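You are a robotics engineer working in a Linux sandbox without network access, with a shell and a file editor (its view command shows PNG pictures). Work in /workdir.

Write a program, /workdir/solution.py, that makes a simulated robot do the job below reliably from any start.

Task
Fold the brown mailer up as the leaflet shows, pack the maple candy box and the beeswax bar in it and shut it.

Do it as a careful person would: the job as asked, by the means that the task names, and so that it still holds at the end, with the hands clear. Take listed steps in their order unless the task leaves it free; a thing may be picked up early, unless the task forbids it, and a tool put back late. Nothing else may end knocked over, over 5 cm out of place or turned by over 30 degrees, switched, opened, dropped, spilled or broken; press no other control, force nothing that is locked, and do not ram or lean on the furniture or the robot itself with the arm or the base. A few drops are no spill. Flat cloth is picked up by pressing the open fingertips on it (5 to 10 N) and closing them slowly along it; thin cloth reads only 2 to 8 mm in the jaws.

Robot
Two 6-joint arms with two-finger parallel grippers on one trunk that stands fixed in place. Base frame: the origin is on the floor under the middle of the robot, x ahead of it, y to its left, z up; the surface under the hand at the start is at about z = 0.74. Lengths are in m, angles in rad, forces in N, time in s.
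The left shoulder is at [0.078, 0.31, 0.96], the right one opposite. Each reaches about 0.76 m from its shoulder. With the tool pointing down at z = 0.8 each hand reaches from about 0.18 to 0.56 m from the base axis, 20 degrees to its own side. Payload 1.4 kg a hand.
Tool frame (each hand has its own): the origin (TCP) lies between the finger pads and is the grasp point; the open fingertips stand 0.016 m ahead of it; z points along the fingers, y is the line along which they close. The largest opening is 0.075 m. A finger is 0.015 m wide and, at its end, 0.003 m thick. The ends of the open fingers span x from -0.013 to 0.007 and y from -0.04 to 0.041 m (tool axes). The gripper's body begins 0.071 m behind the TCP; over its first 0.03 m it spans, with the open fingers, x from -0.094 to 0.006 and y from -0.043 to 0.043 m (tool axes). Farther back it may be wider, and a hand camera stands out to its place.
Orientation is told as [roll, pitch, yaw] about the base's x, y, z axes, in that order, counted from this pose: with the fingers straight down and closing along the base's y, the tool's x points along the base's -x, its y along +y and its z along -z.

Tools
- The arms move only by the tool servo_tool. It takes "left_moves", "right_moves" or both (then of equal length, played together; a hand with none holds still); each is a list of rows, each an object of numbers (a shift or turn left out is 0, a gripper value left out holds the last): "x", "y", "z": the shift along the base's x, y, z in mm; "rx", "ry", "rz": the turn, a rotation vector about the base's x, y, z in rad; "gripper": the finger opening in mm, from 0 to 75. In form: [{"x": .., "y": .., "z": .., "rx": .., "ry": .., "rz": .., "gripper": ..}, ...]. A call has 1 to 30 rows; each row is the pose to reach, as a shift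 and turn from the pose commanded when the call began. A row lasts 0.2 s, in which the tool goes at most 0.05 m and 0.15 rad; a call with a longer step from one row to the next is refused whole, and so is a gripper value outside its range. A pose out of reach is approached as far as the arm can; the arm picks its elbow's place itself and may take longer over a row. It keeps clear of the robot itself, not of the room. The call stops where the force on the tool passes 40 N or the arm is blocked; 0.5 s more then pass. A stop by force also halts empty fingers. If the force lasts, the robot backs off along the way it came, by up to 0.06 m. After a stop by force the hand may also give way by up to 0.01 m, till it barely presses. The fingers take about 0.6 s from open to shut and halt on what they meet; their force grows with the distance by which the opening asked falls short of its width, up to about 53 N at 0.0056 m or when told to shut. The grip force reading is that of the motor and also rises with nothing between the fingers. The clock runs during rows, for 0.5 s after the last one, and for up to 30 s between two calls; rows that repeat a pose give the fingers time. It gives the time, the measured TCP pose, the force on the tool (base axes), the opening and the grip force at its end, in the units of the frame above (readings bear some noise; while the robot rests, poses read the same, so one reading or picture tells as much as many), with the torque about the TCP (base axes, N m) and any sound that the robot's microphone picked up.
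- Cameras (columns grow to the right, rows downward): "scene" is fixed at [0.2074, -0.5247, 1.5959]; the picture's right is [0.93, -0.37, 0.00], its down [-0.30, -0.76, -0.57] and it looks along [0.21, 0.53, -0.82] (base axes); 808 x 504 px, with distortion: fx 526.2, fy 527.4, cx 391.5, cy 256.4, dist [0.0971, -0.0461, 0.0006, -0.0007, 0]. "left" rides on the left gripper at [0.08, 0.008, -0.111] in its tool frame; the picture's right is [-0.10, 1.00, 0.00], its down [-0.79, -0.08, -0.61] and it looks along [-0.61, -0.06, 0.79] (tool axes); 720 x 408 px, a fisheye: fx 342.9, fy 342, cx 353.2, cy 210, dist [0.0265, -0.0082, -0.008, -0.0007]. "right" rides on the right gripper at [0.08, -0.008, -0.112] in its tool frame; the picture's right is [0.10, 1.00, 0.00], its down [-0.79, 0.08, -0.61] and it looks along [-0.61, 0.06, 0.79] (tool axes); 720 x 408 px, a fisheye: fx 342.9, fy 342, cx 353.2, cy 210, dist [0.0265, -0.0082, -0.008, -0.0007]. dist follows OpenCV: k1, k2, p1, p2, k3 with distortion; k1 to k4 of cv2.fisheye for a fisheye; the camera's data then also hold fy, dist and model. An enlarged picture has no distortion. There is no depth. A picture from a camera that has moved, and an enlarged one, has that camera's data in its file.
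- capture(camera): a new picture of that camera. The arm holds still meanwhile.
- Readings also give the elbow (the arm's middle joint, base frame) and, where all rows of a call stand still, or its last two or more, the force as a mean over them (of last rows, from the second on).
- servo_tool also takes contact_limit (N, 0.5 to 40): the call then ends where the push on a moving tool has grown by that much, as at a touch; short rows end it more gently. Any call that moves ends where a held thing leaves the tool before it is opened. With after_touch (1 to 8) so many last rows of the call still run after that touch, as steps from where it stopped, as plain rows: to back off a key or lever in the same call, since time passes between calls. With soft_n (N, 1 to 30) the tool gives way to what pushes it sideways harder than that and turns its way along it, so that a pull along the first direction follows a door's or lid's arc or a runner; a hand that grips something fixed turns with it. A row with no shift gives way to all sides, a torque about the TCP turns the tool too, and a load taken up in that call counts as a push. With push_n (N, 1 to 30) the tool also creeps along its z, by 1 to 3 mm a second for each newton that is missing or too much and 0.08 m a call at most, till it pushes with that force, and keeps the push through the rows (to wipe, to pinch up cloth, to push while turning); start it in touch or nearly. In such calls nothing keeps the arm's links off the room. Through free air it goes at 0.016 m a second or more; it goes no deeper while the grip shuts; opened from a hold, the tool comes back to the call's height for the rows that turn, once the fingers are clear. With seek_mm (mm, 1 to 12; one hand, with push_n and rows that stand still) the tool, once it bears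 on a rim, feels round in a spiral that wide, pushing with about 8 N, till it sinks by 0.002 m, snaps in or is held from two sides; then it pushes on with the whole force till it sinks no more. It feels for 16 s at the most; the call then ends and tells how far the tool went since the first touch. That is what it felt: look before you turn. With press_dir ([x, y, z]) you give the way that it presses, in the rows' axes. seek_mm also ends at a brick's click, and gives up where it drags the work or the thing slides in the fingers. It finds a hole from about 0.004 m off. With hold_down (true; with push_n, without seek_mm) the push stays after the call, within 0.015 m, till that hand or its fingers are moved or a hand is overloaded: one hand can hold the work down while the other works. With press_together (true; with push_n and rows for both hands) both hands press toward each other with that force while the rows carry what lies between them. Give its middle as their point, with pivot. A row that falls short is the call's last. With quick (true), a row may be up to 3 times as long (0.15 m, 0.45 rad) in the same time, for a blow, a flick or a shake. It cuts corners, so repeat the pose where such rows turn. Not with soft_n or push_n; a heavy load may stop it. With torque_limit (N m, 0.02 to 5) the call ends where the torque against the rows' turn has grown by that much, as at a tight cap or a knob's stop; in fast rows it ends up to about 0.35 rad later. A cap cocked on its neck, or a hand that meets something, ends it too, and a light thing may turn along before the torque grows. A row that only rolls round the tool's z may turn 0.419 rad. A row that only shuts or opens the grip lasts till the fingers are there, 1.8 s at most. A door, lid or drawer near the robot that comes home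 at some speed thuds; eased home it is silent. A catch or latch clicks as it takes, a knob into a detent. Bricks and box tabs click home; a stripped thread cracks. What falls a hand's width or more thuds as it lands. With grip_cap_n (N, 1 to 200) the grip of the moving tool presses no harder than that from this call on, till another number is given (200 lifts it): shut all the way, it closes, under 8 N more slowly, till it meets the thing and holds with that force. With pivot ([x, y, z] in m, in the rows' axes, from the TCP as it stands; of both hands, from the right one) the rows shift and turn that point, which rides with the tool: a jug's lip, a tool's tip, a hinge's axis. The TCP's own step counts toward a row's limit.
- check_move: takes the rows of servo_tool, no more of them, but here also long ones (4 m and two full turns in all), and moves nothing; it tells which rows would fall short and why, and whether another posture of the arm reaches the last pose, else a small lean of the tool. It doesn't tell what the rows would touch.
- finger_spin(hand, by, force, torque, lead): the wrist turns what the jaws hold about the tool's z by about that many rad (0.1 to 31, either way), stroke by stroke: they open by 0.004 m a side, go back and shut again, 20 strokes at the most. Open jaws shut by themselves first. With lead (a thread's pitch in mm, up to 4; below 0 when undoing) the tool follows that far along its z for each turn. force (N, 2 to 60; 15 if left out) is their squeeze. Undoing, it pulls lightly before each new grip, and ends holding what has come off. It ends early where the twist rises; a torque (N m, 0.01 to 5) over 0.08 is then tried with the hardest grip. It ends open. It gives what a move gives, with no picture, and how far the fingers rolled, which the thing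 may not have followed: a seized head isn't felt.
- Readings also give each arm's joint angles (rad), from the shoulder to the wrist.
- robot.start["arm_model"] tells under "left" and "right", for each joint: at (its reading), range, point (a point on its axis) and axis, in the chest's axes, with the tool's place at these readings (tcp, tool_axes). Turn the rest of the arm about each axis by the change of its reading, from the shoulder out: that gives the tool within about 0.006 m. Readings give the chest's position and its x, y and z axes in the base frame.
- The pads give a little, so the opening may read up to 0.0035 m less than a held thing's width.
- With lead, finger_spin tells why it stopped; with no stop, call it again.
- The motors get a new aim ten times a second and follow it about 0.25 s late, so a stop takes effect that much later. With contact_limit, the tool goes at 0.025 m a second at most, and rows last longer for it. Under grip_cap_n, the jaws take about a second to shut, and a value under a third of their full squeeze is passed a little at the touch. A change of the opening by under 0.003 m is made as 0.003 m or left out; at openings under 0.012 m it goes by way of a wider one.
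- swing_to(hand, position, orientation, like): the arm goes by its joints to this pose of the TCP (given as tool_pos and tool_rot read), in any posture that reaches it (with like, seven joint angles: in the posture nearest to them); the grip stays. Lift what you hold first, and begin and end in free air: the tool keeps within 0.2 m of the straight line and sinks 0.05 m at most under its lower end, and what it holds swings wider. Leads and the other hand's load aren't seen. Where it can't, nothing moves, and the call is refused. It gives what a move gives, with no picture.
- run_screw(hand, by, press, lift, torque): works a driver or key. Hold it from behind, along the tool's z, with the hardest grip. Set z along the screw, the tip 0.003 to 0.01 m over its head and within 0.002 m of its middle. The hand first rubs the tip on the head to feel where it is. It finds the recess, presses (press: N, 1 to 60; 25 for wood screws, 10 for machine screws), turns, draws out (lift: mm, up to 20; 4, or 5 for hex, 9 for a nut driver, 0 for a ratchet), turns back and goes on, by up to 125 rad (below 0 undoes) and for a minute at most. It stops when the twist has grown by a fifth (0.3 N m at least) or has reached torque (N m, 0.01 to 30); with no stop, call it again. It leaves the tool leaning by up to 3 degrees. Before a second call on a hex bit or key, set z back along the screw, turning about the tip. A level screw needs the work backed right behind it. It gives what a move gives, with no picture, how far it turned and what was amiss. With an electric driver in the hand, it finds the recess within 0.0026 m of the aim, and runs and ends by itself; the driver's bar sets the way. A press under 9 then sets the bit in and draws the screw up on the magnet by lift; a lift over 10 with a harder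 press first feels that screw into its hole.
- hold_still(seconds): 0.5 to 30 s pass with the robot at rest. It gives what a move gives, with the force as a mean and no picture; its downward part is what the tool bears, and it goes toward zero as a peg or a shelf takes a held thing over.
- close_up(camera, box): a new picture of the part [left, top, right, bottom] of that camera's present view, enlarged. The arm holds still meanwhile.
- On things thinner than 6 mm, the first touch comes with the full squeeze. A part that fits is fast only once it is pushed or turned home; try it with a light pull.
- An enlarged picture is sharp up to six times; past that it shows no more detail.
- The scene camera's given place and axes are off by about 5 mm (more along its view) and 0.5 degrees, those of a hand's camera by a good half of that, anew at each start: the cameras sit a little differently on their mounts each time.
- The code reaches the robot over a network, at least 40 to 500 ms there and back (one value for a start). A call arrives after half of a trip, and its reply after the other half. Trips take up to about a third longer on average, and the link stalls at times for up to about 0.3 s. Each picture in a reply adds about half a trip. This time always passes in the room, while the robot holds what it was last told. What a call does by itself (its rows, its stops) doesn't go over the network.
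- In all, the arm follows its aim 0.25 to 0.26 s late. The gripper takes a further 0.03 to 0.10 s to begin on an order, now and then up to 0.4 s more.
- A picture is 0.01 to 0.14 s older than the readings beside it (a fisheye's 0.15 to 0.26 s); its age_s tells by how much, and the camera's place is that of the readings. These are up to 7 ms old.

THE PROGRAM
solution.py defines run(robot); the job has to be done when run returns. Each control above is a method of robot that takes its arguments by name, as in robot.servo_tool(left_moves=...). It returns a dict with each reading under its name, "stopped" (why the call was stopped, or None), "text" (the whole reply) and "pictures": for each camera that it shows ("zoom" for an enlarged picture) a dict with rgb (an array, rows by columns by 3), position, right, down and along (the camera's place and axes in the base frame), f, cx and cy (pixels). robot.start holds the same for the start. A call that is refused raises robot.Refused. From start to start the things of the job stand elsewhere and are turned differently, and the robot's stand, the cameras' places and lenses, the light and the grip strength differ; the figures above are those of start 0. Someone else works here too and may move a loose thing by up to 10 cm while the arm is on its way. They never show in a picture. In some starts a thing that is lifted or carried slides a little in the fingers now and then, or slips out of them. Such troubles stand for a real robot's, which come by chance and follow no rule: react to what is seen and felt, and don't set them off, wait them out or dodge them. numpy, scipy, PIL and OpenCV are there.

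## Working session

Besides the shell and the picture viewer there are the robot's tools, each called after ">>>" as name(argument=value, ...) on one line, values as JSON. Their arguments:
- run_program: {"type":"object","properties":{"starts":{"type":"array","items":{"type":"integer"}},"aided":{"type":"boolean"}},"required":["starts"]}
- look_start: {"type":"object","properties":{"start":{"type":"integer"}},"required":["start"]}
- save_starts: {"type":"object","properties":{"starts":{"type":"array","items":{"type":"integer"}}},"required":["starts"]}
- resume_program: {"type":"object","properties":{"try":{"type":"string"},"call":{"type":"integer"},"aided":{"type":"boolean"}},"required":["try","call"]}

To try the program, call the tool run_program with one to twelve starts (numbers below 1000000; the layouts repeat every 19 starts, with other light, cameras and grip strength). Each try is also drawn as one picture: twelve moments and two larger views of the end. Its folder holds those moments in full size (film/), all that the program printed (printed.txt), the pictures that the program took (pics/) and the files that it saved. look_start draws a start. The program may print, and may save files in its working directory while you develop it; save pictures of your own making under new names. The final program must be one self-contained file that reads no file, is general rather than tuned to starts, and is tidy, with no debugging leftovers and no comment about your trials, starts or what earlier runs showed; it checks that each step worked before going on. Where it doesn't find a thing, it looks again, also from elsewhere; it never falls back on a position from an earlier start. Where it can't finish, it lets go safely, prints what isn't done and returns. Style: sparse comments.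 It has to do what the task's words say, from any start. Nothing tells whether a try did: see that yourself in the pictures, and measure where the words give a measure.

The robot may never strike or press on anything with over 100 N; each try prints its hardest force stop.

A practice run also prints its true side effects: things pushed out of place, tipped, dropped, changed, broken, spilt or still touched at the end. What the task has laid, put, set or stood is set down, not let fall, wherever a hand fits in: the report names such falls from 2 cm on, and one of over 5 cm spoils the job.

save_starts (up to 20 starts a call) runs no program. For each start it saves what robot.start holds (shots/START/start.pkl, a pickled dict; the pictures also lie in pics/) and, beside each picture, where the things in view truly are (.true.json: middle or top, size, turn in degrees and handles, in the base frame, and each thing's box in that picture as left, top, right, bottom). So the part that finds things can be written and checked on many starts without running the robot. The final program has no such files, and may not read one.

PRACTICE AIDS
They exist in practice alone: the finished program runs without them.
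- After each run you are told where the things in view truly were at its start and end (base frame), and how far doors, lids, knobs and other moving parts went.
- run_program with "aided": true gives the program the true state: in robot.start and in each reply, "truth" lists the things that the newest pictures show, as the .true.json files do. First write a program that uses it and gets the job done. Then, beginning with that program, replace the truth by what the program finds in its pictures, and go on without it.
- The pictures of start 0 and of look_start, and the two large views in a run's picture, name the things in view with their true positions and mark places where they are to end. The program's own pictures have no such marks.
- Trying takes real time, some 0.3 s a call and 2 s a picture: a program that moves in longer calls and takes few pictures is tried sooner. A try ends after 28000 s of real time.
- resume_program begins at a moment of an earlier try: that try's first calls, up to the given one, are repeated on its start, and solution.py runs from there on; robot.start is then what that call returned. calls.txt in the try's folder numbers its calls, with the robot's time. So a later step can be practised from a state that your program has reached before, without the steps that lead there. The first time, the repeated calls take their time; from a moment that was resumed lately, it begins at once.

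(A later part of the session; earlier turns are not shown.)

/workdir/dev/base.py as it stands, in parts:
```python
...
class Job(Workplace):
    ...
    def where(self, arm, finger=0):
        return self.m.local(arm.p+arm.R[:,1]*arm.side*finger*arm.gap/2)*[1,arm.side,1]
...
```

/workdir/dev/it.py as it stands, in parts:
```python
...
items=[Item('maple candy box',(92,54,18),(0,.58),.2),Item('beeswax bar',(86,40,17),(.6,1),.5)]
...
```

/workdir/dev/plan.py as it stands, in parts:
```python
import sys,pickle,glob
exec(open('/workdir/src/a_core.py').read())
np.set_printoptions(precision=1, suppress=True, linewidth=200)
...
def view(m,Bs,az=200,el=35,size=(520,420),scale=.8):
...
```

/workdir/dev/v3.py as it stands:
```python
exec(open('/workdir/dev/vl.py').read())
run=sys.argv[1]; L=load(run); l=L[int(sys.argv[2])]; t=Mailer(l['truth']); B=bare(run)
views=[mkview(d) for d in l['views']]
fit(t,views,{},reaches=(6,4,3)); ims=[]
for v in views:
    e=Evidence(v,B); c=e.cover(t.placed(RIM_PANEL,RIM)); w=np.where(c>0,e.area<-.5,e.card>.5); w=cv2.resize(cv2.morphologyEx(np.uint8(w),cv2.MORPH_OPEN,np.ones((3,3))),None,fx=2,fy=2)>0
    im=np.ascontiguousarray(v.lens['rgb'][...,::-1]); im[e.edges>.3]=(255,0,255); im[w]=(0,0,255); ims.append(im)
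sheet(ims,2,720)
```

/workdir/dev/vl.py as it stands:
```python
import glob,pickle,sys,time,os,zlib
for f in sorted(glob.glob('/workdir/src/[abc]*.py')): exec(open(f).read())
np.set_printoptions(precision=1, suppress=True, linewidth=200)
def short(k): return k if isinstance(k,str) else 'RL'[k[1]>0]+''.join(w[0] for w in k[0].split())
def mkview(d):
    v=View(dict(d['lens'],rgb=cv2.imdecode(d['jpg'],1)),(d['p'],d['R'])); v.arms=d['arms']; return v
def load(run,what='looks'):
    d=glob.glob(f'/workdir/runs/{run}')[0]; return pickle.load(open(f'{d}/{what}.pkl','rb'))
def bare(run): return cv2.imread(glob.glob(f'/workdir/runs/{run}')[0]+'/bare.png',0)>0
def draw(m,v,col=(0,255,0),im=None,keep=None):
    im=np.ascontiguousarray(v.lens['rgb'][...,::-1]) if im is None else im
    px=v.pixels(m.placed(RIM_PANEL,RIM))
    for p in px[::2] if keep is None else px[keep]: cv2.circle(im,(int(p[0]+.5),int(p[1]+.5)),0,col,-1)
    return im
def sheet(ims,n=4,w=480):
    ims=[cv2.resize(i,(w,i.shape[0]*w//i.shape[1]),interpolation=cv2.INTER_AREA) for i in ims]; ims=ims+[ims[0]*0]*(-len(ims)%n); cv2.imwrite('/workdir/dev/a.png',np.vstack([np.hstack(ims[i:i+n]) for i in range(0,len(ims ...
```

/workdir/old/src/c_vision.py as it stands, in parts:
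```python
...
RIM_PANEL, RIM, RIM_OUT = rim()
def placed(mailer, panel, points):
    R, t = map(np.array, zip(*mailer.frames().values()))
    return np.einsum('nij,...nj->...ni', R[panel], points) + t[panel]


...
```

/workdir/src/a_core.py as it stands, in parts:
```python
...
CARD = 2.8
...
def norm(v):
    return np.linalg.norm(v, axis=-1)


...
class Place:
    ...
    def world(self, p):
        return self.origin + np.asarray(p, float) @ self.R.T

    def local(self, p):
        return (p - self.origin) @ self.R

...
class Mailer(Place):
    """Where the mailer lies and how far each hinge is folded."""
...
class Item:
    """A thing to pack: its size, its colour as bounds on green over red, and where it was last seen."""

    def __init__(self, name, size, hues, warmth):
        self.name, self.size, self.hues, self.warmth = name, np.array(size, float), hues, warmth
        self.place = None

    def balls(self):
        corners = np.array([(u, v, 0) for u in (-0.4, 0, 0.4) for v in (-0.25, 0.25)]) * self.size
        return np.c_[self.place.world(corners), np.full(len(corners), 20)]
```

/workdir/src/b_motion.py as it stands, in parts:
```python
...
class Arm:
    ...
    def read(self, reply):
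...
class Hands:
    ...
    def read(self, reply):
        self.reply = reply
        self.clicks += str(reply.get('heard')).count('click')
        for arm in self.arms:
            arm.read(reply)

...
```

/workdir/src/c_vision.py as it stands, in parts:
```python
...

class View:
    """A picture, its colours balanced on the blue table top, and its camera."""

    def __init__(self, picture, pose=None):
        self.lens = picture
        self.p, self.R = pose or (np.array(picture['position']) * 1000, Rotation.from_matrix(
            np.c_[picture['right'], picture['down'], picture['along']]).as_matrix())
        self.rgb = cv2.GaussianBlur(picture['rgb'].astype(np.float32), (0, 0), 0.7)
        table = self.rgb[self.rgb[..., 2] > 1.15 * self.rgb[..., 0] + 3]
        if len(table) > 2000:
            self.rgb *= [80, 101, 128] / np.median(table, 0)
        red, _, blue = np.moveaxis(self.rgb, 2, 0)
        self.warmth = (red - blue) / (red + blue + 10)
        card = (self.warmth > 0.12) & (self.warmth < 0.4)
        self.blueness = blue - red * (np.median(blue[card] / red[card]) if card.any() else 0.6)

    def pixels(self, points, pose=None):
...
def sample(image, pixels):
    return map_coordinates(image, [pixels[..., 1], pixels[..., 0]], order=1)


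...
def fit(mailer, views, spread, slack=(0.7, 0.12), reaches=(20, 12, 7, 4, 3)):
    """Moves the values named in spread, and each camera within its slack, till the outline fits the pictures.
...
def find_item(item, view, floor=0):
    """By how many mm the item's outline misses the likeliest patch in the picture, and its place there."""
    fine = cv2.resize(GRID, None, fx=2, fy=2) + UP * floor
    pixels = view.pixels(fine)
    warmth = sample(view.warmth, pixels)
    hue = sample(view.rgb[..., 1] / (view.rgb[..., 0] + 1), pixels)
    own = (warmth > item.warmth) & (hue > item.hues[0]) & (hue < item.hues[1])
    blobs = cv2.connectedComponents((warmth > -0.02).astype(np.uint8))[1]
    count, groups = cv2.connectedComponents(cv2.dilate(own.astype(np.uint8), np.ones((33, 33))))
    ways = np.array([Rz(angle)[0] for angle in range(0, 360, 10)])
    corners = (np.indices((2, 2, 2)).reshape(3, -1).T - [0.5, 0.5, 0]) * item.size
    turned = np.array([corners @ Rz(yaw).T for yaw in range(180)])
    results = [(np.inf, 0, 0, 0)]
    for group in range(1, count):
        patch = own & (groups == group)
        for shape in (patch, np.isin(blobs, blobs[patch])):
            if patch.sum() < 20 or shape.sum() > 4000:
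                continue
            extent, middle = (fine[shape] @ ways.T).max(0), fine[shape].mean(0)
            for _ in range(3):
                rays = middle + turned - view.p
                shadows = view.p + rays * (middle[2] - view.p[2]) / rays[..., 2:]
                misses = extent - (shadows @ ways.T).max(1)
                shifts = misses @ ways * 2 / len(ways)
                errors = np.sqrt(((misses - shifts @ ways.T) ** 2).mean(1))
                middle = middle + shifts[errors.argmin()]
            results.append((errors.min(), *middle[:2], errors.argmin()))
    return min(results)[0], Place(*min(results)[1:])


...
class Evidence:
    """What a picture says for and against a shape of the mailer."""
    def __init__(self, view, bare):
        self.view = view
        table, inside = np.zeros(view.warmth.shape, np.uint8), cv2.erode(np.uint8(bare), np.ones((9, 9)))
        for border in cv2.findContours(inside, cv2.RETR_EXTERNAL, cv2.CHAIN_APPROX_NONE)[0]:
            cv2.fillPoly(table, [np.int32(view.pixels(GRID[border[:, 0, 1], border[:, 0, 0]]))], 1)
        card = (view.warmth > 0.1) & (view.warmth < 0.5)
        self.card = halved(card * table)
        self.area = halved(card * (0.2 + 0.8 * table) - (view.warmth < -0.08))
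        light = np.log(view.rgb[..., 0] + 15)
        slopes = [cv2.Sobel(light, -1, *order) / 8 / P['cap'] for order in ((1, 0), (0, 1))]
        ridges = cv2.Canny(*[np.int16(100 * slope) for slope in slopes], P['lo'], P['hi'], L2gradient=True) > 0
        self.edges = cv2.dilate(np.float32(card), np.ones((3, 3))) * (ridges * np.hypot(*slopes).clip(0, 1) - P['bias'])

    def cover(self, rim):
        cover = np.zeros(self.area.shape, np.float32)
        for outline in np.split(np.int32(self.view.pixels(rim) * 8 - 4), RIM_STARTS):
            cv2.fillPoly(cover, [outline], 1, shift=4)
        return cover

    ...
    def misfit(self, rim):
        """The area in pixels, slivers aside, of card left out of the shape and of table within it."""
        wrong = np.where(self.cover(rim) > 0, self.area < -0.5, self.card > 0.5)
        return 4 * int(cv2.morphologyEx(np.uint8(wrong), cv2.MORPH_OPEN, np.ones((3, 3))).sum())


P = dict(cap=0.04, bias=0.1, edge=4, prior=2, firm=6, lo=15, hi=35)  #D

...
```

View /workdir/dev/a.png

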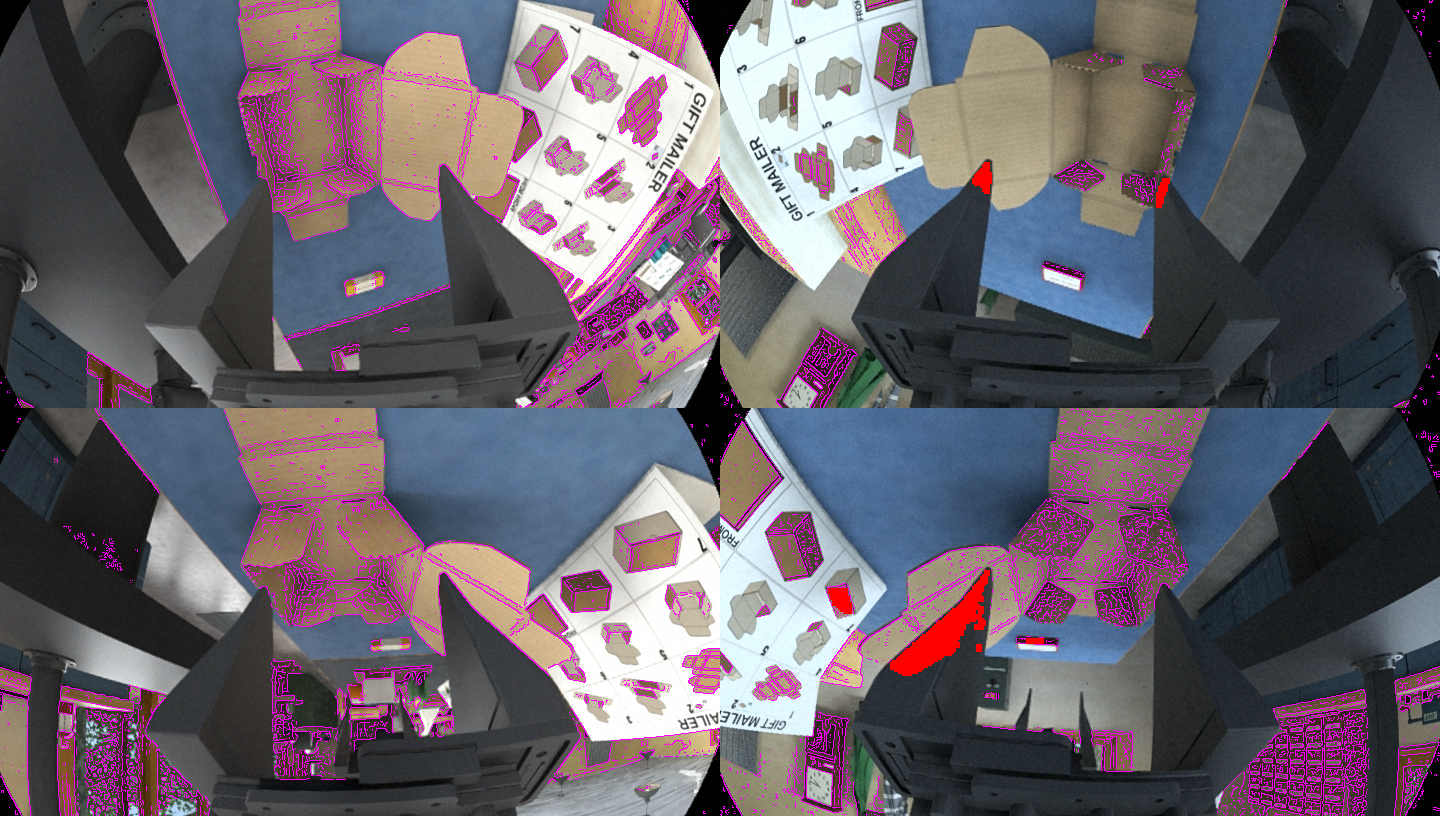

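```bash
cd /workdir && python3 - <<'E'
s=open('src/c_vision.py').read()
a=s.index("        table = self.rgb[self.rgb[..., 2]"); b=s.index("        card = (self.warmth > 0.12)")
s=s[:a]+'''        warmth = warmth_of(self.rgb)
        self.rgb *= [78, 101, 130] / np.median(self.rgb[warmth < np.percentile(warmth, 5) + 0.08], 0)
        self.warmth = warmth_of(self.rgb)
        red, _, blue = np.moveaxis(self.rgb, 2, 0)
'''+s[b:]
s=s.replace('''class View:''','''def warmth_of(rgb):
    return (rgb[..., 0] - rgb[..., 2]) / (rgb[..., 0] + rgb[..., 2] + 10)


class View:''')
s=s.replace("np.log(view.rgb[..., 0] + 15)","np.log(cv2.GaussianBlur(view.rgb[..., 0], (0, 0), 0.7) + 50)").replace("cap=0.04","cap=0.025").replace("lo=15, hi=35","lo=25, hi=55").replace("(view.warmth < -0.08))","(view.warmth < -0.11))")
open('src/c_vision.py','w').write(s)
E
cat > dev/v4.py <<'E'
exec(open('/workdir/dev/vl.py').read())
for run in sys.argv[1:]:
    rows=[]
    for l in load(run):
        t=Mailer(l['truth'])
        for k,d in enumerate(l['views']):
            v=mkview(d); e=Evidence(v,bare(run)); c=cv2.resize(e.cover(t.placed(RIM_PANEL,RIM)),None,fx=2,fy=2)>.9; c[160:]=0
            fin=np.r_[v.warmth[260:300,225:260].ravel(),v.warmth[260:300,470:500].ravel()]
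            rows.append([k%2,*np.percentile(v.warmth[c],[3,50,97]),*np.percentile(fin,[10,50]),(v.warmth<-.11).mean()])
    r=np.array(rows); np.set_printoptions(precision=2)
    for k in (0,1): print(run,k,r[r[:,0]==k,1:].min(0),r[r[:,0]==k,1:].max(0))
E
python3 dev/v4.py 087_start{5,7,10,11,13,16}; python3 dev/v3.py 087_start16 9
```

```text
087_start5 0 [-0.04  0.19  0.23 -0.04 -0.02  0.14] [ 0.21  0.25  0.7  -0.01  0.01  0.3 ]
087_start5 1 [-0.01  0.18  0.2  -0.08 -0.02  0.12] [ 0.18  0.27  0.69 -0.01  0.02  0.3 ]
087_start7 0 [ 0.02  0.08  0.15 -0.06 -0.03  0.12] [ 0.18  0.23  0.59 -0.01  0.03  0.27]
087_start7 1 [ 0.07  0.17  0.19 -0.21 -0.03  0.13] [ 0.17  0.23  0.61 -0.02  0.01  0.29]
087_start10 0 [ 0.11  0.19  0.21 -0.05 -0.03  0.1 ] [ 0.2   0.24  0.71 -0.01  0.01  0.28]
087_start10 1 [ 0.03  0.17  0.2  -0.17 -0.02  0.13] [0.19 0.27 0.66 0.01 0.03 0.3 ]
087_start11 0 [ 0.14  0.19  0.21 -0.03 -0.01  0.19] [ 0.16  0.22  0.24 -0.03  0.03  0.21]
087_start11 1 [ 0.16  0.2   0.22 -0.05 -0.02  0.15] [ 0.18  0.21  0.23 -0.04  0.01  0.18]
087_start13 0 [ 0.12  0.17  0.18 -0.06 -0.04  0.2 ] [ 0.13  0.19  0.2  -0.05 -0.03  0.21]
087_start13 1 [ 0.14  0.19  0.2  -0.2  -0.03  0.16] [ 0.17  0.2   0.21 -0.03  0.01  0.17]
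087_start16 0 [ 0.08  0.19  0.21 -0.05 -0.01  0.13] [ 0.19  0.24  0.64 -0.02  0.04  0.29]
087_start16 1 [ 0.1   0.2   0.21 -0.08 -0.05  0.14] [ 0.21  0.25  0.64 -0.02  0.01  0.3 ]
```

View /workdir/dev/a.png

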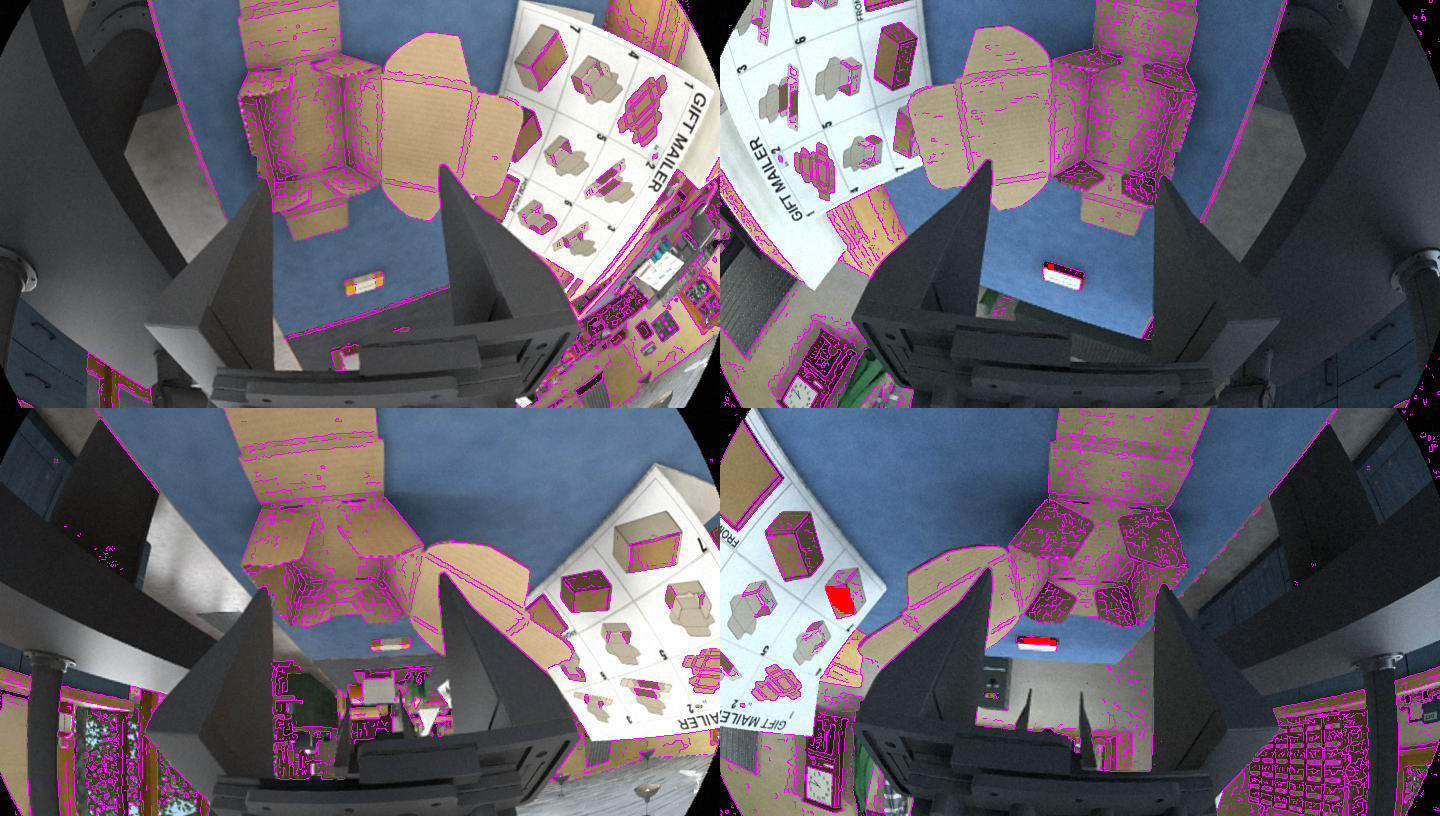

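```bash
cd /workdir && python3 - <<'E'
s=open('src/c_vision.py').read()
s=s.replace("card = (view.warmth > 0.1) & (view.warmth < 0.5)","card = (view.warmth > 0.07) & (view.warmth < 0.5)")
s=s.replace('''        self.edges = cv2.dilate(np.float32(card), np.ones((3, 3))) * (ridges * np.hypot(*slopes).clip(0, 1) - P['bias'])
''','''        edges = ridges * np.hypot(*slopes).clip(0, 1)
        self.edges = cv2.dilate(np.float32(card), np.ones((3, 3))) * (edges - cv2.blur(edges, (15, 15)) - P['bias'])
''')
s=s.replace('''        wrong = np.where(self.cover(rim) > 0, self.area < -0.5, self.card > 0.5)
''','''        cover = self.cover(rim)
        wrong = np.where(cover > 0, -self.area, self.card * cv2.dilate(cover, np.ones((25, 25)))) > 0.5
''')
s=s.replace("cap=0.025, bias=0.1, edge=4","cap=0.035, bias=0.03, edge=5").replace("lo=25, hi=55","lo=20, hi=45")
open('src/c_vision.py','w').write(s)
E
QL=300 OMP_NUM_THREADS=1 python3 dev/v1.py 087_start10 087_start16 087_start5 087_start7; echo BLIND; LIM=6.5 MODE=blind OMP_NUM_THREADS=1 python3 dev/v1.py 087_start10 087_start16 087_start5 087_start7
```

```text
087_start10
 1 back     6s q432 [ 0.5  0.3 -0.5] 
 2 back     6s q332 [0.6 0.6 0.1] 
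 3 back     6s q364 [0.8 0.6 0.1] 
 4 back     6s q880 [ 0.4  0.5 -0.9] 
 5 front    6s q1036 [ 0.4 -0.5 -0.1] 
 6 front    6s q1188 [ 0.9  0.6 -0.4] 
 7 front    6s q1932 [ 1.3 -0.1 -0.2] 
 8 front    6s q2112 [ 0.8  0.3 -0.6] 
 9 earsR    6s q1556 [ 0.6 -0.1 -0.8] 
10 earsR    6s q1428 [ 1.   0.8 -0.7] tuck 0+4 Rfe 91-4 Rbe 89-4
11 earsL    6s q1504 [ 0.8  0.3 -0.6] Rfe 91-4 Rbe 89-4
12 stand    6s q1144 [ 1.4  0.6 -0.3] Rfe 91-6 Rbe 89-5
13 rollL    5s q280 [ 0.7  1.3 -0.1] Li 90+13
14 rollR    4s q288 [ 0.5 -0.1 -0.2] Rbe 90-6 Ri 90+37
21 shut     2s q0 [-0.   0.4  0.1] lid 92-5
087_start16
 4 front    7s q368 [ 0.3 -1.1 -0.7] 
 5 front    6s q480 [0.2 0.4 0. ] 
 7 earsR    6s q396 [ 0.5 -0.3 -0.5] 
 8 earsR    6s q328 [ 0.4 -0.6 -0.5] 
 9 earsL    7s q344 [ 0.7 -0.2 -0.4] 
11 rollL    6s q180 [-0.3 -0.8 -0.1] Lfe 90-7 Lbe 90+16
12 rollR    4s q216 [ 0.1 -0.6 -0.1] Ri 98-6
19 shut     3s q0 [-1.2 -0.6 -0.1] lid 91-5
087_start5
 3 back     4s q1520 [ 0.3 -0.7  0.7] 
 4 front    4s q1444 [ 0.9 -0.3 -0.1] 
 5 front    4s q3608 [ 1.1 -0.6  0.4] tuck 0+4
 6 front    4s q1984 [ 0.8 -0.   0.9] 
 7 earsR    4s q1680 [ 1.2  0.4 -0. ] 
 8 earsR    4s q1608 [1.5 0.8 0.9] tuck 0+4 Rfe 92-4
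 9 earsL    4s q1924 [1.6 0.8 0.8] tuck 0+5 Rbe 88-4
10 stand    4s q988 [1.1 0.3 0.6] Rfe 92-4 Rbe 88-5
11 rollL    4s q240 [0.8 1.2 0. ] Lfe 90+40 Lbe 90-7
12 rollR    3s q272 [ 0.2 -0.3 -0.1] Rbe 90-6 Ri 89+38
19 shut     2s q0 [1.2 0.5 0.4] lid 92-5 Lw 89-4
087_start7
12 rollR    3s q236 [-0.5 -0.   0.1] Rfe 90+20 Rbe 90+20
19 shut     2s q0 [-0.7  0.3 -0.1] lid 91-6
BLIND
087_start10
 4 back     5s q880 [ 0.4  0.6 -0.9] 
 5 front    5s q1036 [ 0.4 -0.5 -0.1] 
 6 front    5s q1188 [ 0.9  0.7 -0.4] 
 7 front    5s q1912 [ 1.4 -0.1 -0.2] 
 8 front    5s q2116 [ 0.8  0.4 -0.6] 
 9 earsR    5s q1556 [ 0.7 -0.2 -0.8] 
10 earsR    4s q1464 [ 1.   0.8 -0.7] 
11 earsL    4s q1596 [ 0.9  0.1 -0.6] Lfe 98-62
12 stand    3s q1144 [ 1.4  0.6 -0.3] 
13 rollL    3s q11496 [ 0.8  1.2 -0.3] Lfe 90+10 Lo 90-50 Li 90-90
14 rollR    3s q9464 [-0.1  0.9 -0.3] Rfe 90+19 Ro 90-36 Ri 90-55
21 shut     2s q1692 [0.3 0.4 0.1] lid 92-68 tuck 88-86 Lw 89-86 Rw 89+92
087_start16
 9 earsL    5s q344 [ 0.7 -0.4 -0.4] Lfe 95-62
11 rollL    3s q11096 [-0.2 -0.7 -0.2] Lbe 90+19 Lo 90-49 Li 89-90
12 rollR    3s q9248 [-0.4 -0.3 -0.1] Rbe 90+17 Ro 90-33 Ri 98-60
19 shut     2s q1032 [-0.9 -0.7 -0.1] lid 91-68 tuck 88-85 Lw 91+89 Rw 90+90
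087_start5
 3 back     4s q2288 [ 0.  -1.4  0.8] back 81-14 lid -27+15 tuck 0+20 Lbe -10+11 Lw 0+18 Rbe -10+12 Rw -2+24
 4 front    4s q1472 [ 0.9 -0.3 -0.1] 
 5 front    5s q3608 [ 1.1 -0.5  0.4] 
 6 front    5s q1964 [0.8 0.  0.9] 
 7 earsR    5s q1684 [ 1.2  0.4 -0. ] 
 8 earsR    5s q1608 [1.5 0.8 0.9] 
 9 earsL    4s q1924 [1.6 0.7 0.9] tuck 0+8 Lfe 92-52
10 stand    4s q988 [1.1 0.3 0.6] 
11 rollL    4s q11116 [1.  1.2 0. ] Lfe 90+7 Lo 90-50 Li 89-90
12 rollR    3s q8000 [0.  0.9 0. ] Rfe 90+20 Ro 90-34 Ri 89-37
19 shut     2s q1148 [1.5 0.4 0.4] lid 92-68 tuck 88-88 Lw 89-88 Rw 89+92
087_start7
 8 earsR    4s q248 [ 0.6 -0.2  0.2] Rfe 92-63
 9 earsL    4s q216 [ 0.8 -0.2  0.3] Lfe 93-62
11 rollL    4s q11400 [-0.3 -0.1  0.1] Lfe 90+16 Lbe 90-15 Lo 90-49 Li 90-88
12 rollR    3s q236 [-0.6 -0.9  0.1] Ri 99-20
19 shut     2s q352 [-0.4  0.3 -0.1] lid 91-68 tuck 88-87 Lw 91+89 Rw 91-90
```

```bash
cd /workdir && sed -i 's/im\[e.edges>.3\]=(255,0,255); //; s/sheet(ims,2,720)/sheet(ims,2,560)/' dev/v3.py && python3 dev/v3.py 087_start5 5
```

```text
(no output)
```

View /workdir/dev/a.png

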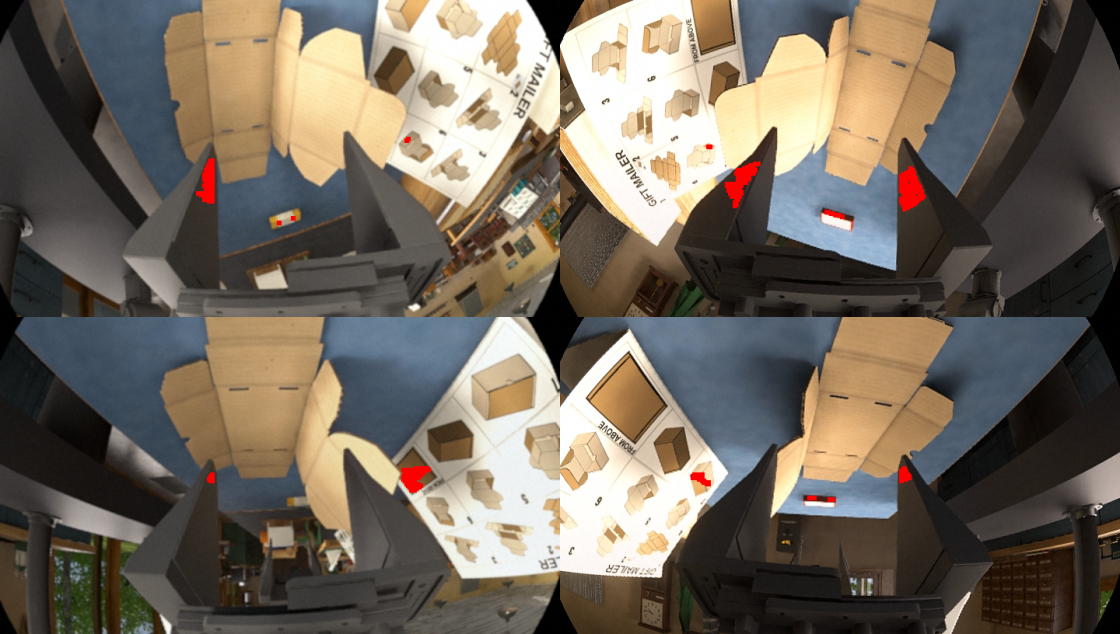

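```bash
cd /workdir && cat > dev/v5.py <<'E'
exec(open('/workdir/dev/vl.py').read())
ITEMS=[Item('maple candy box', (92, 54, 18), (0, 0.58), 0.2),Item('beeswax bar', (86, 40, 17), (0.6, 1), 0.5)]
ims=[]
for run in sys.argv[1:]:
    for d in load(run,'views'):
        if d['by']!='pack': continue
        v=mkview(d); it=ITEMS[d['step']=='packB']; p,t,_=d['items'][it.name]; m=Mailer(d['m'])
        e,pl=find_item(it,v,p[2]-740-it.size[2]/2)
        print(run,d['step'],'true',m.local(p),'tilt',t['tilt'],'yaw',round((t['yaw']-m.yaw+90)%180-90),'tool',m.local(d['tool'][0]),'err',round(e,1),((pl.origin-p)@m.R)[:2],round((pl.yaw-t['yaw']+90)%180-90))
        ims.append(np.ascontiguousarray(v.lens['rgb'][:340,130:590,::-1]))
sheet(ims[:4],4,400)
E
python3 dev/v5.py 087_start{5,7,10,16}
```

```text
087_start5 packC true [-1. 20. 93.] tilt 7 yaw 0 tool [-6.6 21.  85.8] err 8.3 [-8.8  9.4] -6
087_start5 packC true [-1. 33. 12.] tilt 0 yaw 0 tool [-1.6 18.9 91.3] err 6.0 [13.5 14.4] -87
087_start5 packB true [ -3. -27.  91.] tilt 7 yaw 0 tool [ -7.5 -26.   85.6] err 14.3 [-9.6 22.7] -54
087_start5 packB true [ -1. -36.  11.] tilt 0 yaw 1 tool [ -2.8 -25.7  89.7] err 16.8 [ 19.2 -10.5] 40
087_start7 packC true [-1. 21. 92.] tilt 7 yaw 0 tool [-7.3 22.2 86.4] err 4.4 [-0.3  3. ] 1
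087_start7 packC true [ 0. 30. 12.] tilt 0 yaw 0 tool [-3.9 20.1 90.5] err 13.5 [15.4 -1.4] 0
087_start7 packB true [ -0. -25.  90.] tilt 7 yaw -1 tool [ -6.4 -25.5  85.7] err 5.5 [-2.7 -0.9] -1
087_start7 packB true [  1. -36.  11.] tilt 0 yaw 0 tool [ -3.8 -24.6  90.5] err 31.2 [37.6  0.7] -90
087_start10 packC true [-5. 20. 92.] tilt 7 yaw 0 tool [-9.2 20.7 85.7] err 7.0 [-6.6  9.2] -6
087_start10 packC true [-2. 31. 12.] tilt 0 yaw 0 tool [-2.9 19.3 90.4] err 8.3 [11.1 23.7] -86
087_start10 packB true [  1. -27.  91.] tilt 7 yaw 0 tool [ -6.2 -26.7  85.8] err 12.5 [-15.2  15.8] -26
087_start10 packB true [  1. -35.  11.] tilt 0 yaw 0 tool [ -3.3 -25.1  90.7] err 15.8 [15.1  0.5] 0
087_start16 packC true [ 2. 23. 93.] tilt 7 yaw 0 tool [-6.9 21.6 85.8] err 4.8 [-2.5  0.8] 1
087_start16 packC true [ 2. 32. 12.] tilt 0 yaw -1 tool [-2.8 19.  91. ] err 9.2 [15.6  6.1] -89
087_start16 packB true [ -1. -25.  92.] tilt 7 yaw 0 tool [ -7.8 -25.   85.3] err 5.6 [-4.5 -0.7] -1
087_start16 packB true [  1. -36.  11.] tilt 0 yaw 0 tool [ -4.1 -24.7  91.8] err 30.3 [36.3 -0.4] -90
```

View /workdir/dev/a.png

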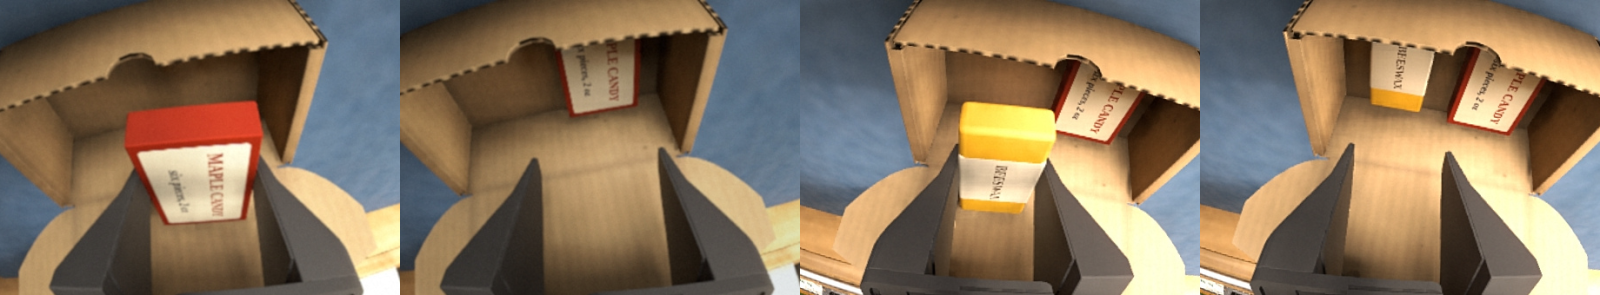

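```bash
cd /workdir && cat > dev/v6.py <<'E'
exec(open('/workdir/dev/vl.py').read())
ims=[]
for run in sys.argv[1:]:
    l=[l for l in load(run) if l['step']=='packB'][-1]; t=Mailer(l['truth']); row=[]
    for d in l['views'][:2]:
        v=mkview(d); c=v.pixels(t.world([0,0,30])).astype(int); y0=max(0,c[1]-90); S=np.s_[y0:y0+170,c[0]-70:c[0]+70]
        r,g,b=np.moveaxis(v.rgb[S],2,0); red=(r+b-2*g)/(r+g+b+15); w=v.warmth[S]
        im=np.ascontiguousarray(v.lens['rgb'][S][...,::-1]); m=np.dstack([np.clip(128+red*600,0,255)]*3).astype(np.uint8); m[red>.12]=(0,0,255); m[(red<-.06)&(w>.5)]=(0,255,255)
        ims+=[im,m]
sheet(ims,8,200)
E
python3 dev/v6.py 087_start{5,7,10,16}; cat dev/it.py | head -30
```

```text
import glob,pickle,json,time
for f in sorted(glob.glob('src/[abc]*.py')): exec(open(f).read())
items=[Item('maple candy box',(92,54,18),(0,.58),.2),Item('beeswax bar',(86,40,17),(.6,1),.5)]
for s in range(19):
    st=pickle.load(open(f'shots/{s}/start.pkl','rb')); out=''
    for cam in ('scene','left','right'):
        d=json.load(open(f'shots/{s}/pics/000_{cam}.true.json')); d={t['name']:t for t in (d if isinstance(d,list) else d.get('things',d))}
        v=View(st['pictures'][cam])
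        for it in items:
            t0=time.time(); e,p=find_item(it,v); t=d.get(it.name)
            if e<6: out+=f" | {cam[0]}{it.name[0]} {e:.1f} "+(f"d{norm(p.origin[:2]-np.array(t['centre'][:2])*1000):.0f} a{(p.yaw-t['yaw']+90)%180-90:.0f}" if t else f'FALSE {p.origin[:2].round()}')
    print(s,out)
print(time.time()-t0)
```

View /workdir/dev/a.png

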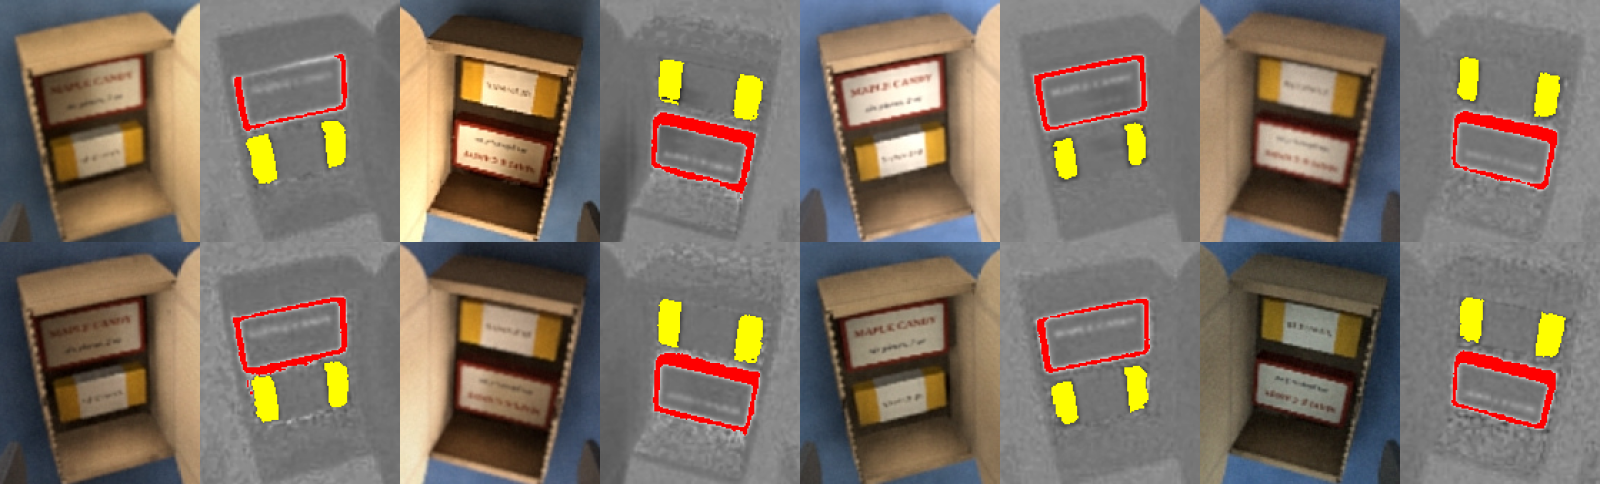

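```bash
cd /workdir && python3 - <<'E'
s=open('src/c_vision.py').read()
s=s.replace('''    hue = sample(view.rgb[..., 1] / (view.rgb[..., 0] + 1), pixels)
    own = (warmth > item.warmth) & (hue > item.hues[0]) & (hue < item.hues[1])
''','''    tint = sample(view.rgb @ np.float32([1, -2, 1]) / (view.rgb.sum(2) + 15), pixels)
    own = (warmth > item.warmth) & (tint / item.tint > 1)
    specks = cv2.connectedComponents(own.astype(np.uint8))[1]
    own &= np.bincount(specks.ravel())[specks] > 7
''').replace("view.warmth > 0.07) & (view.warmth < 0.5)","view.warmth > 0.09) & (view.warmth < 0.5)")
open('src/c_vision.py','w').write(s)
s=open('src/a_core.py').read()
s=s.replace('its colour as bounds on green over red,','its least tint (red above zero, yellow below) and warmth,').replace('name, size, hues, warmth','name, size, tint, warmth').replace('self.hues, self.warmth = name, np.array(size, float), hues, warmth','self.tint, self.warmth = name, np.array(size, float), tint, warmth')
open('src/a_core.py','w').write(s)
s=open('src/d_job.py').read()
s=s.replace("""(92, 54, 18), (0, 0.58), 0.2),
                      Item('beeswax bar', (86, 40, 17), (0.6, 1), 0.5)]""","(92, 54, 18), 0.13, 0.2), Item('beeswax bar', (86, 40, 17), -0.04, 0.5)]")
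open('src/d_job.py','w').write(s)
E
sed -i 's/(0,.58),.2/.13,.2/; s/(.6,1),.5/-.04,.5/' dev/it.py
cat > dev/v7.py <<'E'
exec(open('/workdir/dev/vl.py').read())
ITEMS=[Item('maple candy box', (92, 54, 18), .13, 0.2),Item('beeswax bar', (86, 40, 17), -.04, 0.5)]
def one(run):
    out=run; G={}
    def test(v,items,tag,only=None):
        for it in ITEMS:
            if it.name not in items or only not in (None,it.name[0]): continue
            p,t,_=items[it.name]; e,pl=find_item(it,v,CARD if tag[:3]=='box' else 0)
            G.setdefault(tag+' '+it.name[0],[]).append(f"{e:.1f}/{min(999,norm((pl.origin-p)[:2])):.0f}/{(pl.yaw-t['yaw']+90)%180-90:.0f}")
    for d in load(run,'views'):
        if d['by']!='pack': test(mkview(d),d['items'],d['by'],{'C':'m','B':'b'}.get(d['step'][-1]))
    for l in load(run):
        if l['step'] in ('packB','wings','wingL','wingR','tuck'):
            vs=[mkview(d) for d in l['views']]; fit(Mailer(l['truth']),vs,{},reaches=(6,4,3))
            for k in (0,1): test(vs[k],l['items'],'box'+'LR'[k])
    return run+''.join(f"\n  {k}: {' '.join(v)}" for k,v in G.items())
from multiprocessing import Pool
for s in Pool(2).map(one,sys.argv[1:]): print(s)
E
OMP_NUM_THREADS=1 python3 dev/v7.py 087_start{5,7,10,16,11,13}
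```

```text
087_start5
  survey m: 11.0/13/21 18.4/23/51 0.7/2/-1 3.0/4/0
  survey b: 1.0/2/-2 22.4/19/2 1.3/0/-2 9.9/3/-7
  pick m: 0.7/2/0 0.7/2/0
  pick b: 2.3/3/-1 1.6/5/0
  boxL m: 4.4/6/1 4.5/5/1 16.8/18/-19 29.1/36/-69 20.7/23/-28
  boxL b: 1.2/1/-2 1.3/1/-3 1.2/1/-3 1.3/0/-3 1.5/0/-3
  boxR m: 1.2/2/-2 0.7/4/0 1.6/3/-1 0.9/4/0 1.4/4/1
  boxR b: 3.2/3/-1 3.1/4/-3 3.5/4/-1 5.0/2/-5 8.4/5/-15
087_start7
  survey m: 3.5/3/-1 19.6/17/32 1.6/1/-1 2.5/6/0
  survey b: 2.1/1/1 40.3/44/-85 2.7/2/1 17.0/20/45
  pick m: 1.2/2/-1 1.2/1/0
  pick b: 2.3/4/0 1.8/2/1
  boxL m: 3.6/4/0 3.6/4/1 6.5/2/1 6.0/1/1 7.9/2/3
  boxL b: 4.8/1/0 4.9/2/0 4.8/2/1 4.5/2/0 3.9/2/-1
  boxR m: 1.9/1/1 2.2/1/0 2.3/2/0 2.8/3/1 2.3/2/2
  boxR b: 4.9/3/0 4.8/2/0 4.9/2/1 9.3/4/-9 10.0/5/-14
087_start10
  survey m: 16.0/16/-32 14.4/9/-17 0.8/3/0 3.0/8/0
  survey b: 1.4/2/-1 1.4/1/-1 1.5/1/-1 29.6/34/81
  pick m: 1.0/2/1 1.0/2/0
  pick b: 1.4/2/-1 2.3/2/0
  boxL m: 3.6/5/0 3.9/6/0 5.2/3/2 4.0/4/2 7.1/3/4
  boxL b: 1.6/1/-2 1.4/1/-2 2.1/2/-2 1.3/1/0 1.8/2/1
  boxR m: 1.0/3/-1 1.0/3/1 1.3/3/2 1.4/4/2 1.6/3/3
  boxR b: 2.0/4/-1 2.6/3/-1 2.2/4/-1 7.8/4/-12 9.9/7/-17
087_start16
  survey m: 9.0/5/6 2.5/3/0 1.0/3/1 2.1/3/-1
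  survey b: 9.2/2/3 1.6/1/0 1.6/2/1 29.0/34/83
  pick m: 1.4/2/0 1.1/2/1
  pick b: 2.1/3/0 1.5/1/0
  boxL m: 4.4/4/1 4.6/4/1 6.6/1/2 6.5/3/1 9.5/3/6
  boxL b: 3.2/2/-1 3.8/2/-1 2.8/3/-1 3.1/2/-2 1.9/2/-2
  boxR m: 1.7/2/1 1.7/2/1 1.4/3/1 2.6/2/1 3.0/2/2
  boxR b: 3.7/3/0 4.4/3/0 4.1/3/0 8.0/3/-10 9.7/5/-14
087_start11
  survey m: 8.2/12/-2 12.0/11/18 6.2/8/-5 13.4/10/18 2.2/1/0 inf/535/58
  survey b: 1.8/3/1 10.4/4/10 31.4/40/-80 1.7/5/-2 inf/524/-70 1.5/3/1
  pick m: 1.1/3/0
  pick b: 2.3/2/0
087_start13
  survey m: 1.2/5/0 22.3/29/-43 2.1/3/-1 41.1/33/7 1.0/3/0 inf/630/-13
  survey b: 30.4/36/-76 8.2/7/4 inf/453/-56 27.0/35/-86 inf/453/-56 1.6/4/-1
  pick m: 1.1/3/0
  pick b: 2.0/3/0
```

```bash
cd /workdir && python3 - <<'E'
s=open('src/c_vision.py').read()
s=s.replace('own = (warmth > item.warmth) & (tint / item.tint > 1)','own = (warmth > 0.2) & (item.colour[0] * warmth + item.colour[1] * redness > 1)').replace('    tint = sample(','    redness = sample(')
open('src/c_vision.py','w').write(s)
s=open('src/a_core.py').read()
s=s.replace('its least tint (red above zero, yellow below) and warmth,','its colour as weights on warmth and redness,').replace('name, size, tint, warmth','name, size, colour').replace('self.tint, self.warmth = name, np.array(size, float), tint, warmth','self.colour = name, np.array(size, float), colour')
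open('src/a_core.py','w').write(s)
s=open('src/d_job.py').read()
s=s.replace("0.13, 0.2), Item('beeswax bar', (86, 40, 17), -0.04, 0.5)]","(0, 8)), Item('beeswax bar', (86, 40, 17), (1.8, -2.7))]")
open('src/d_job.py','w').write(s)
E
sed -i 's/\.13, \?0\?\.2)/(0,8))/; s/-\.04, \?0\?\.5)/(1.8,-2.7))/' dev/it.py dev/v7.py
OMP_NUM_THREADS=1 python3 dev/v7.py 087_start{5,7,10,16} | grep -E "start| b:"; python3 dev/it.py | cut -c1-150
```

```text
087_start5
  survey b: 1.0/2/-2 6.8/4/2 1.3/0/-2 8.1/3/-6
  pick b: 2.3/3/-1 1.6/5/0
  boxL b: 2.4/2/-5 2.6/1/-5 1.8/1/-4 2.7/1/-4 2.4/1/-3
  boxR b: 2.9/4/-2 2.9/5/-4 2.4/3/-3 4.6/2/-4 7.8/5/-14
087_start7
  survey b: 2.1/1/1 34.3/37/75 2.7/2/1 17.0/20/45
  pick b: 2.3/4/0 1.8/2/1
  boxL b: 3.1/1/0 3.4/2/0 3.4/2/0 3.2/2/0 3.0/2/0
  boxR b: 3.9/3/0 3.8/3/0 4.2/3/0 8.4/3/-9 9.6/5/-14
087_start10
  survey b: 1.4/2/-1 1.4/1/-1 1.5/1/-1 28.4/34/81
  pick b: 1.4/2/-1 2.3/2/0
  boxL b: 1.3/1/-3 1.3/1/-3 1.6/1/-5 1.6/1/1 1.3/1/0
  boxR b: 1.8/4/-1 2.1/3/-2 2.0/4/-1 4.4/3/-3 9.1/6/-17
087_start16
  survey b: 7.4/1/3 1.6/1/0 1.6/2/1 27.9/33/83
  pick b: 2.1/3/0 1.5/1/0
  boxL b: 2.2/2/0 2.6/2/0 2.1/3/-1 1.8/2/-2 1.5/2/-1
  boxR b: 3.1/3/0 3.5/4/0 3.5/4/0 7.5/3/-9 9.3/5/-14
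0  | sb 1.3 d6 a0 | lm 5.5 d43 a2 | rb 2.7 d17 a1
1  | sm 1.5 d6 a1 | lm 2.9 d47 a-1 | rm 2.3 d52 a-2
2  | sb 1.3 d16 a0 | lb 1.2 d11 a2 | rm 2.7 d19 a0
3  | sb 1.1 d12 a0 | rm 3.8 d65 a-3 | rb 1.2 d14 a1
4  | sm 2.4 d8 a1 | sb 1.5 d6 a1 | rb 3.1 d25 a-7
5  | sm 1.2 d26 a0 | sb 5.0 d18 a2 | lb 3.3 d38 a0 | rb 1.8 d18 a-2
6  | sm 1.6 d14 a-1 | sb 1.0 d11 a-1 | lm 2.6 d9 a1 | lb 1.0 d7 a2
7  | sm 1.3 d10 a0 | sb 0.9 d3 a0 | lb 4.9 d94 a1 | rm 2.2 d50 a3
8  | sm 1.0 d10 a1 | rm 3.4 d51 a2
9  | sm 1.3 d13 a1 | lm 5.3 d49 a2 | lb 2.4 d53 a6 | rm 4.5 d14 a1 | rb 0.8 d8 a1
10  | sm 0.7 d6 a2 | lm 3.0 d17 a-3 | lb 4.0 d42 a-4 | rm 2.9 d31 a-7
11  | sm 1.0 d20 a0 | sb 0.9 d30 a2 | lm 1.5 d7 a0 | lb 1.5 d5 a-2 | rb 2.7 d22 a5
12  | sm 0.9 d4 a0 | lm 1.5 d17 a-2 | rm 4.2 d31 a0 | rb 2.8 d12 a4
13  | sm 1.1 d13 a0 | lm 3.9 d22 a-4 | lb 2.1 d37 a0 | rm 0.9 d42 a1 | rb 2.8 d8 a3
14  | sm 1.3 d7 a0 | lm 2.1 d16 a1
15  | sm 1.8 d15 a0 | lm 2.1 d14 a-1 | lb 5.0 d45 a-2
16  | sm 1.3 d32 a0 | sb 1.1 d22 a0 | rm 3.3 d74 a-2
17  | sb 1.4 d7 a1 | lm 2.6 d13 a0 | lb 0.8 d22 a0 | rm 1.2 d19 a-5 | rb 2.9 d24 a0
18  | lb 2.9 d33 a4 | rb 3.5 d26 a6
0.05292797088623047
```

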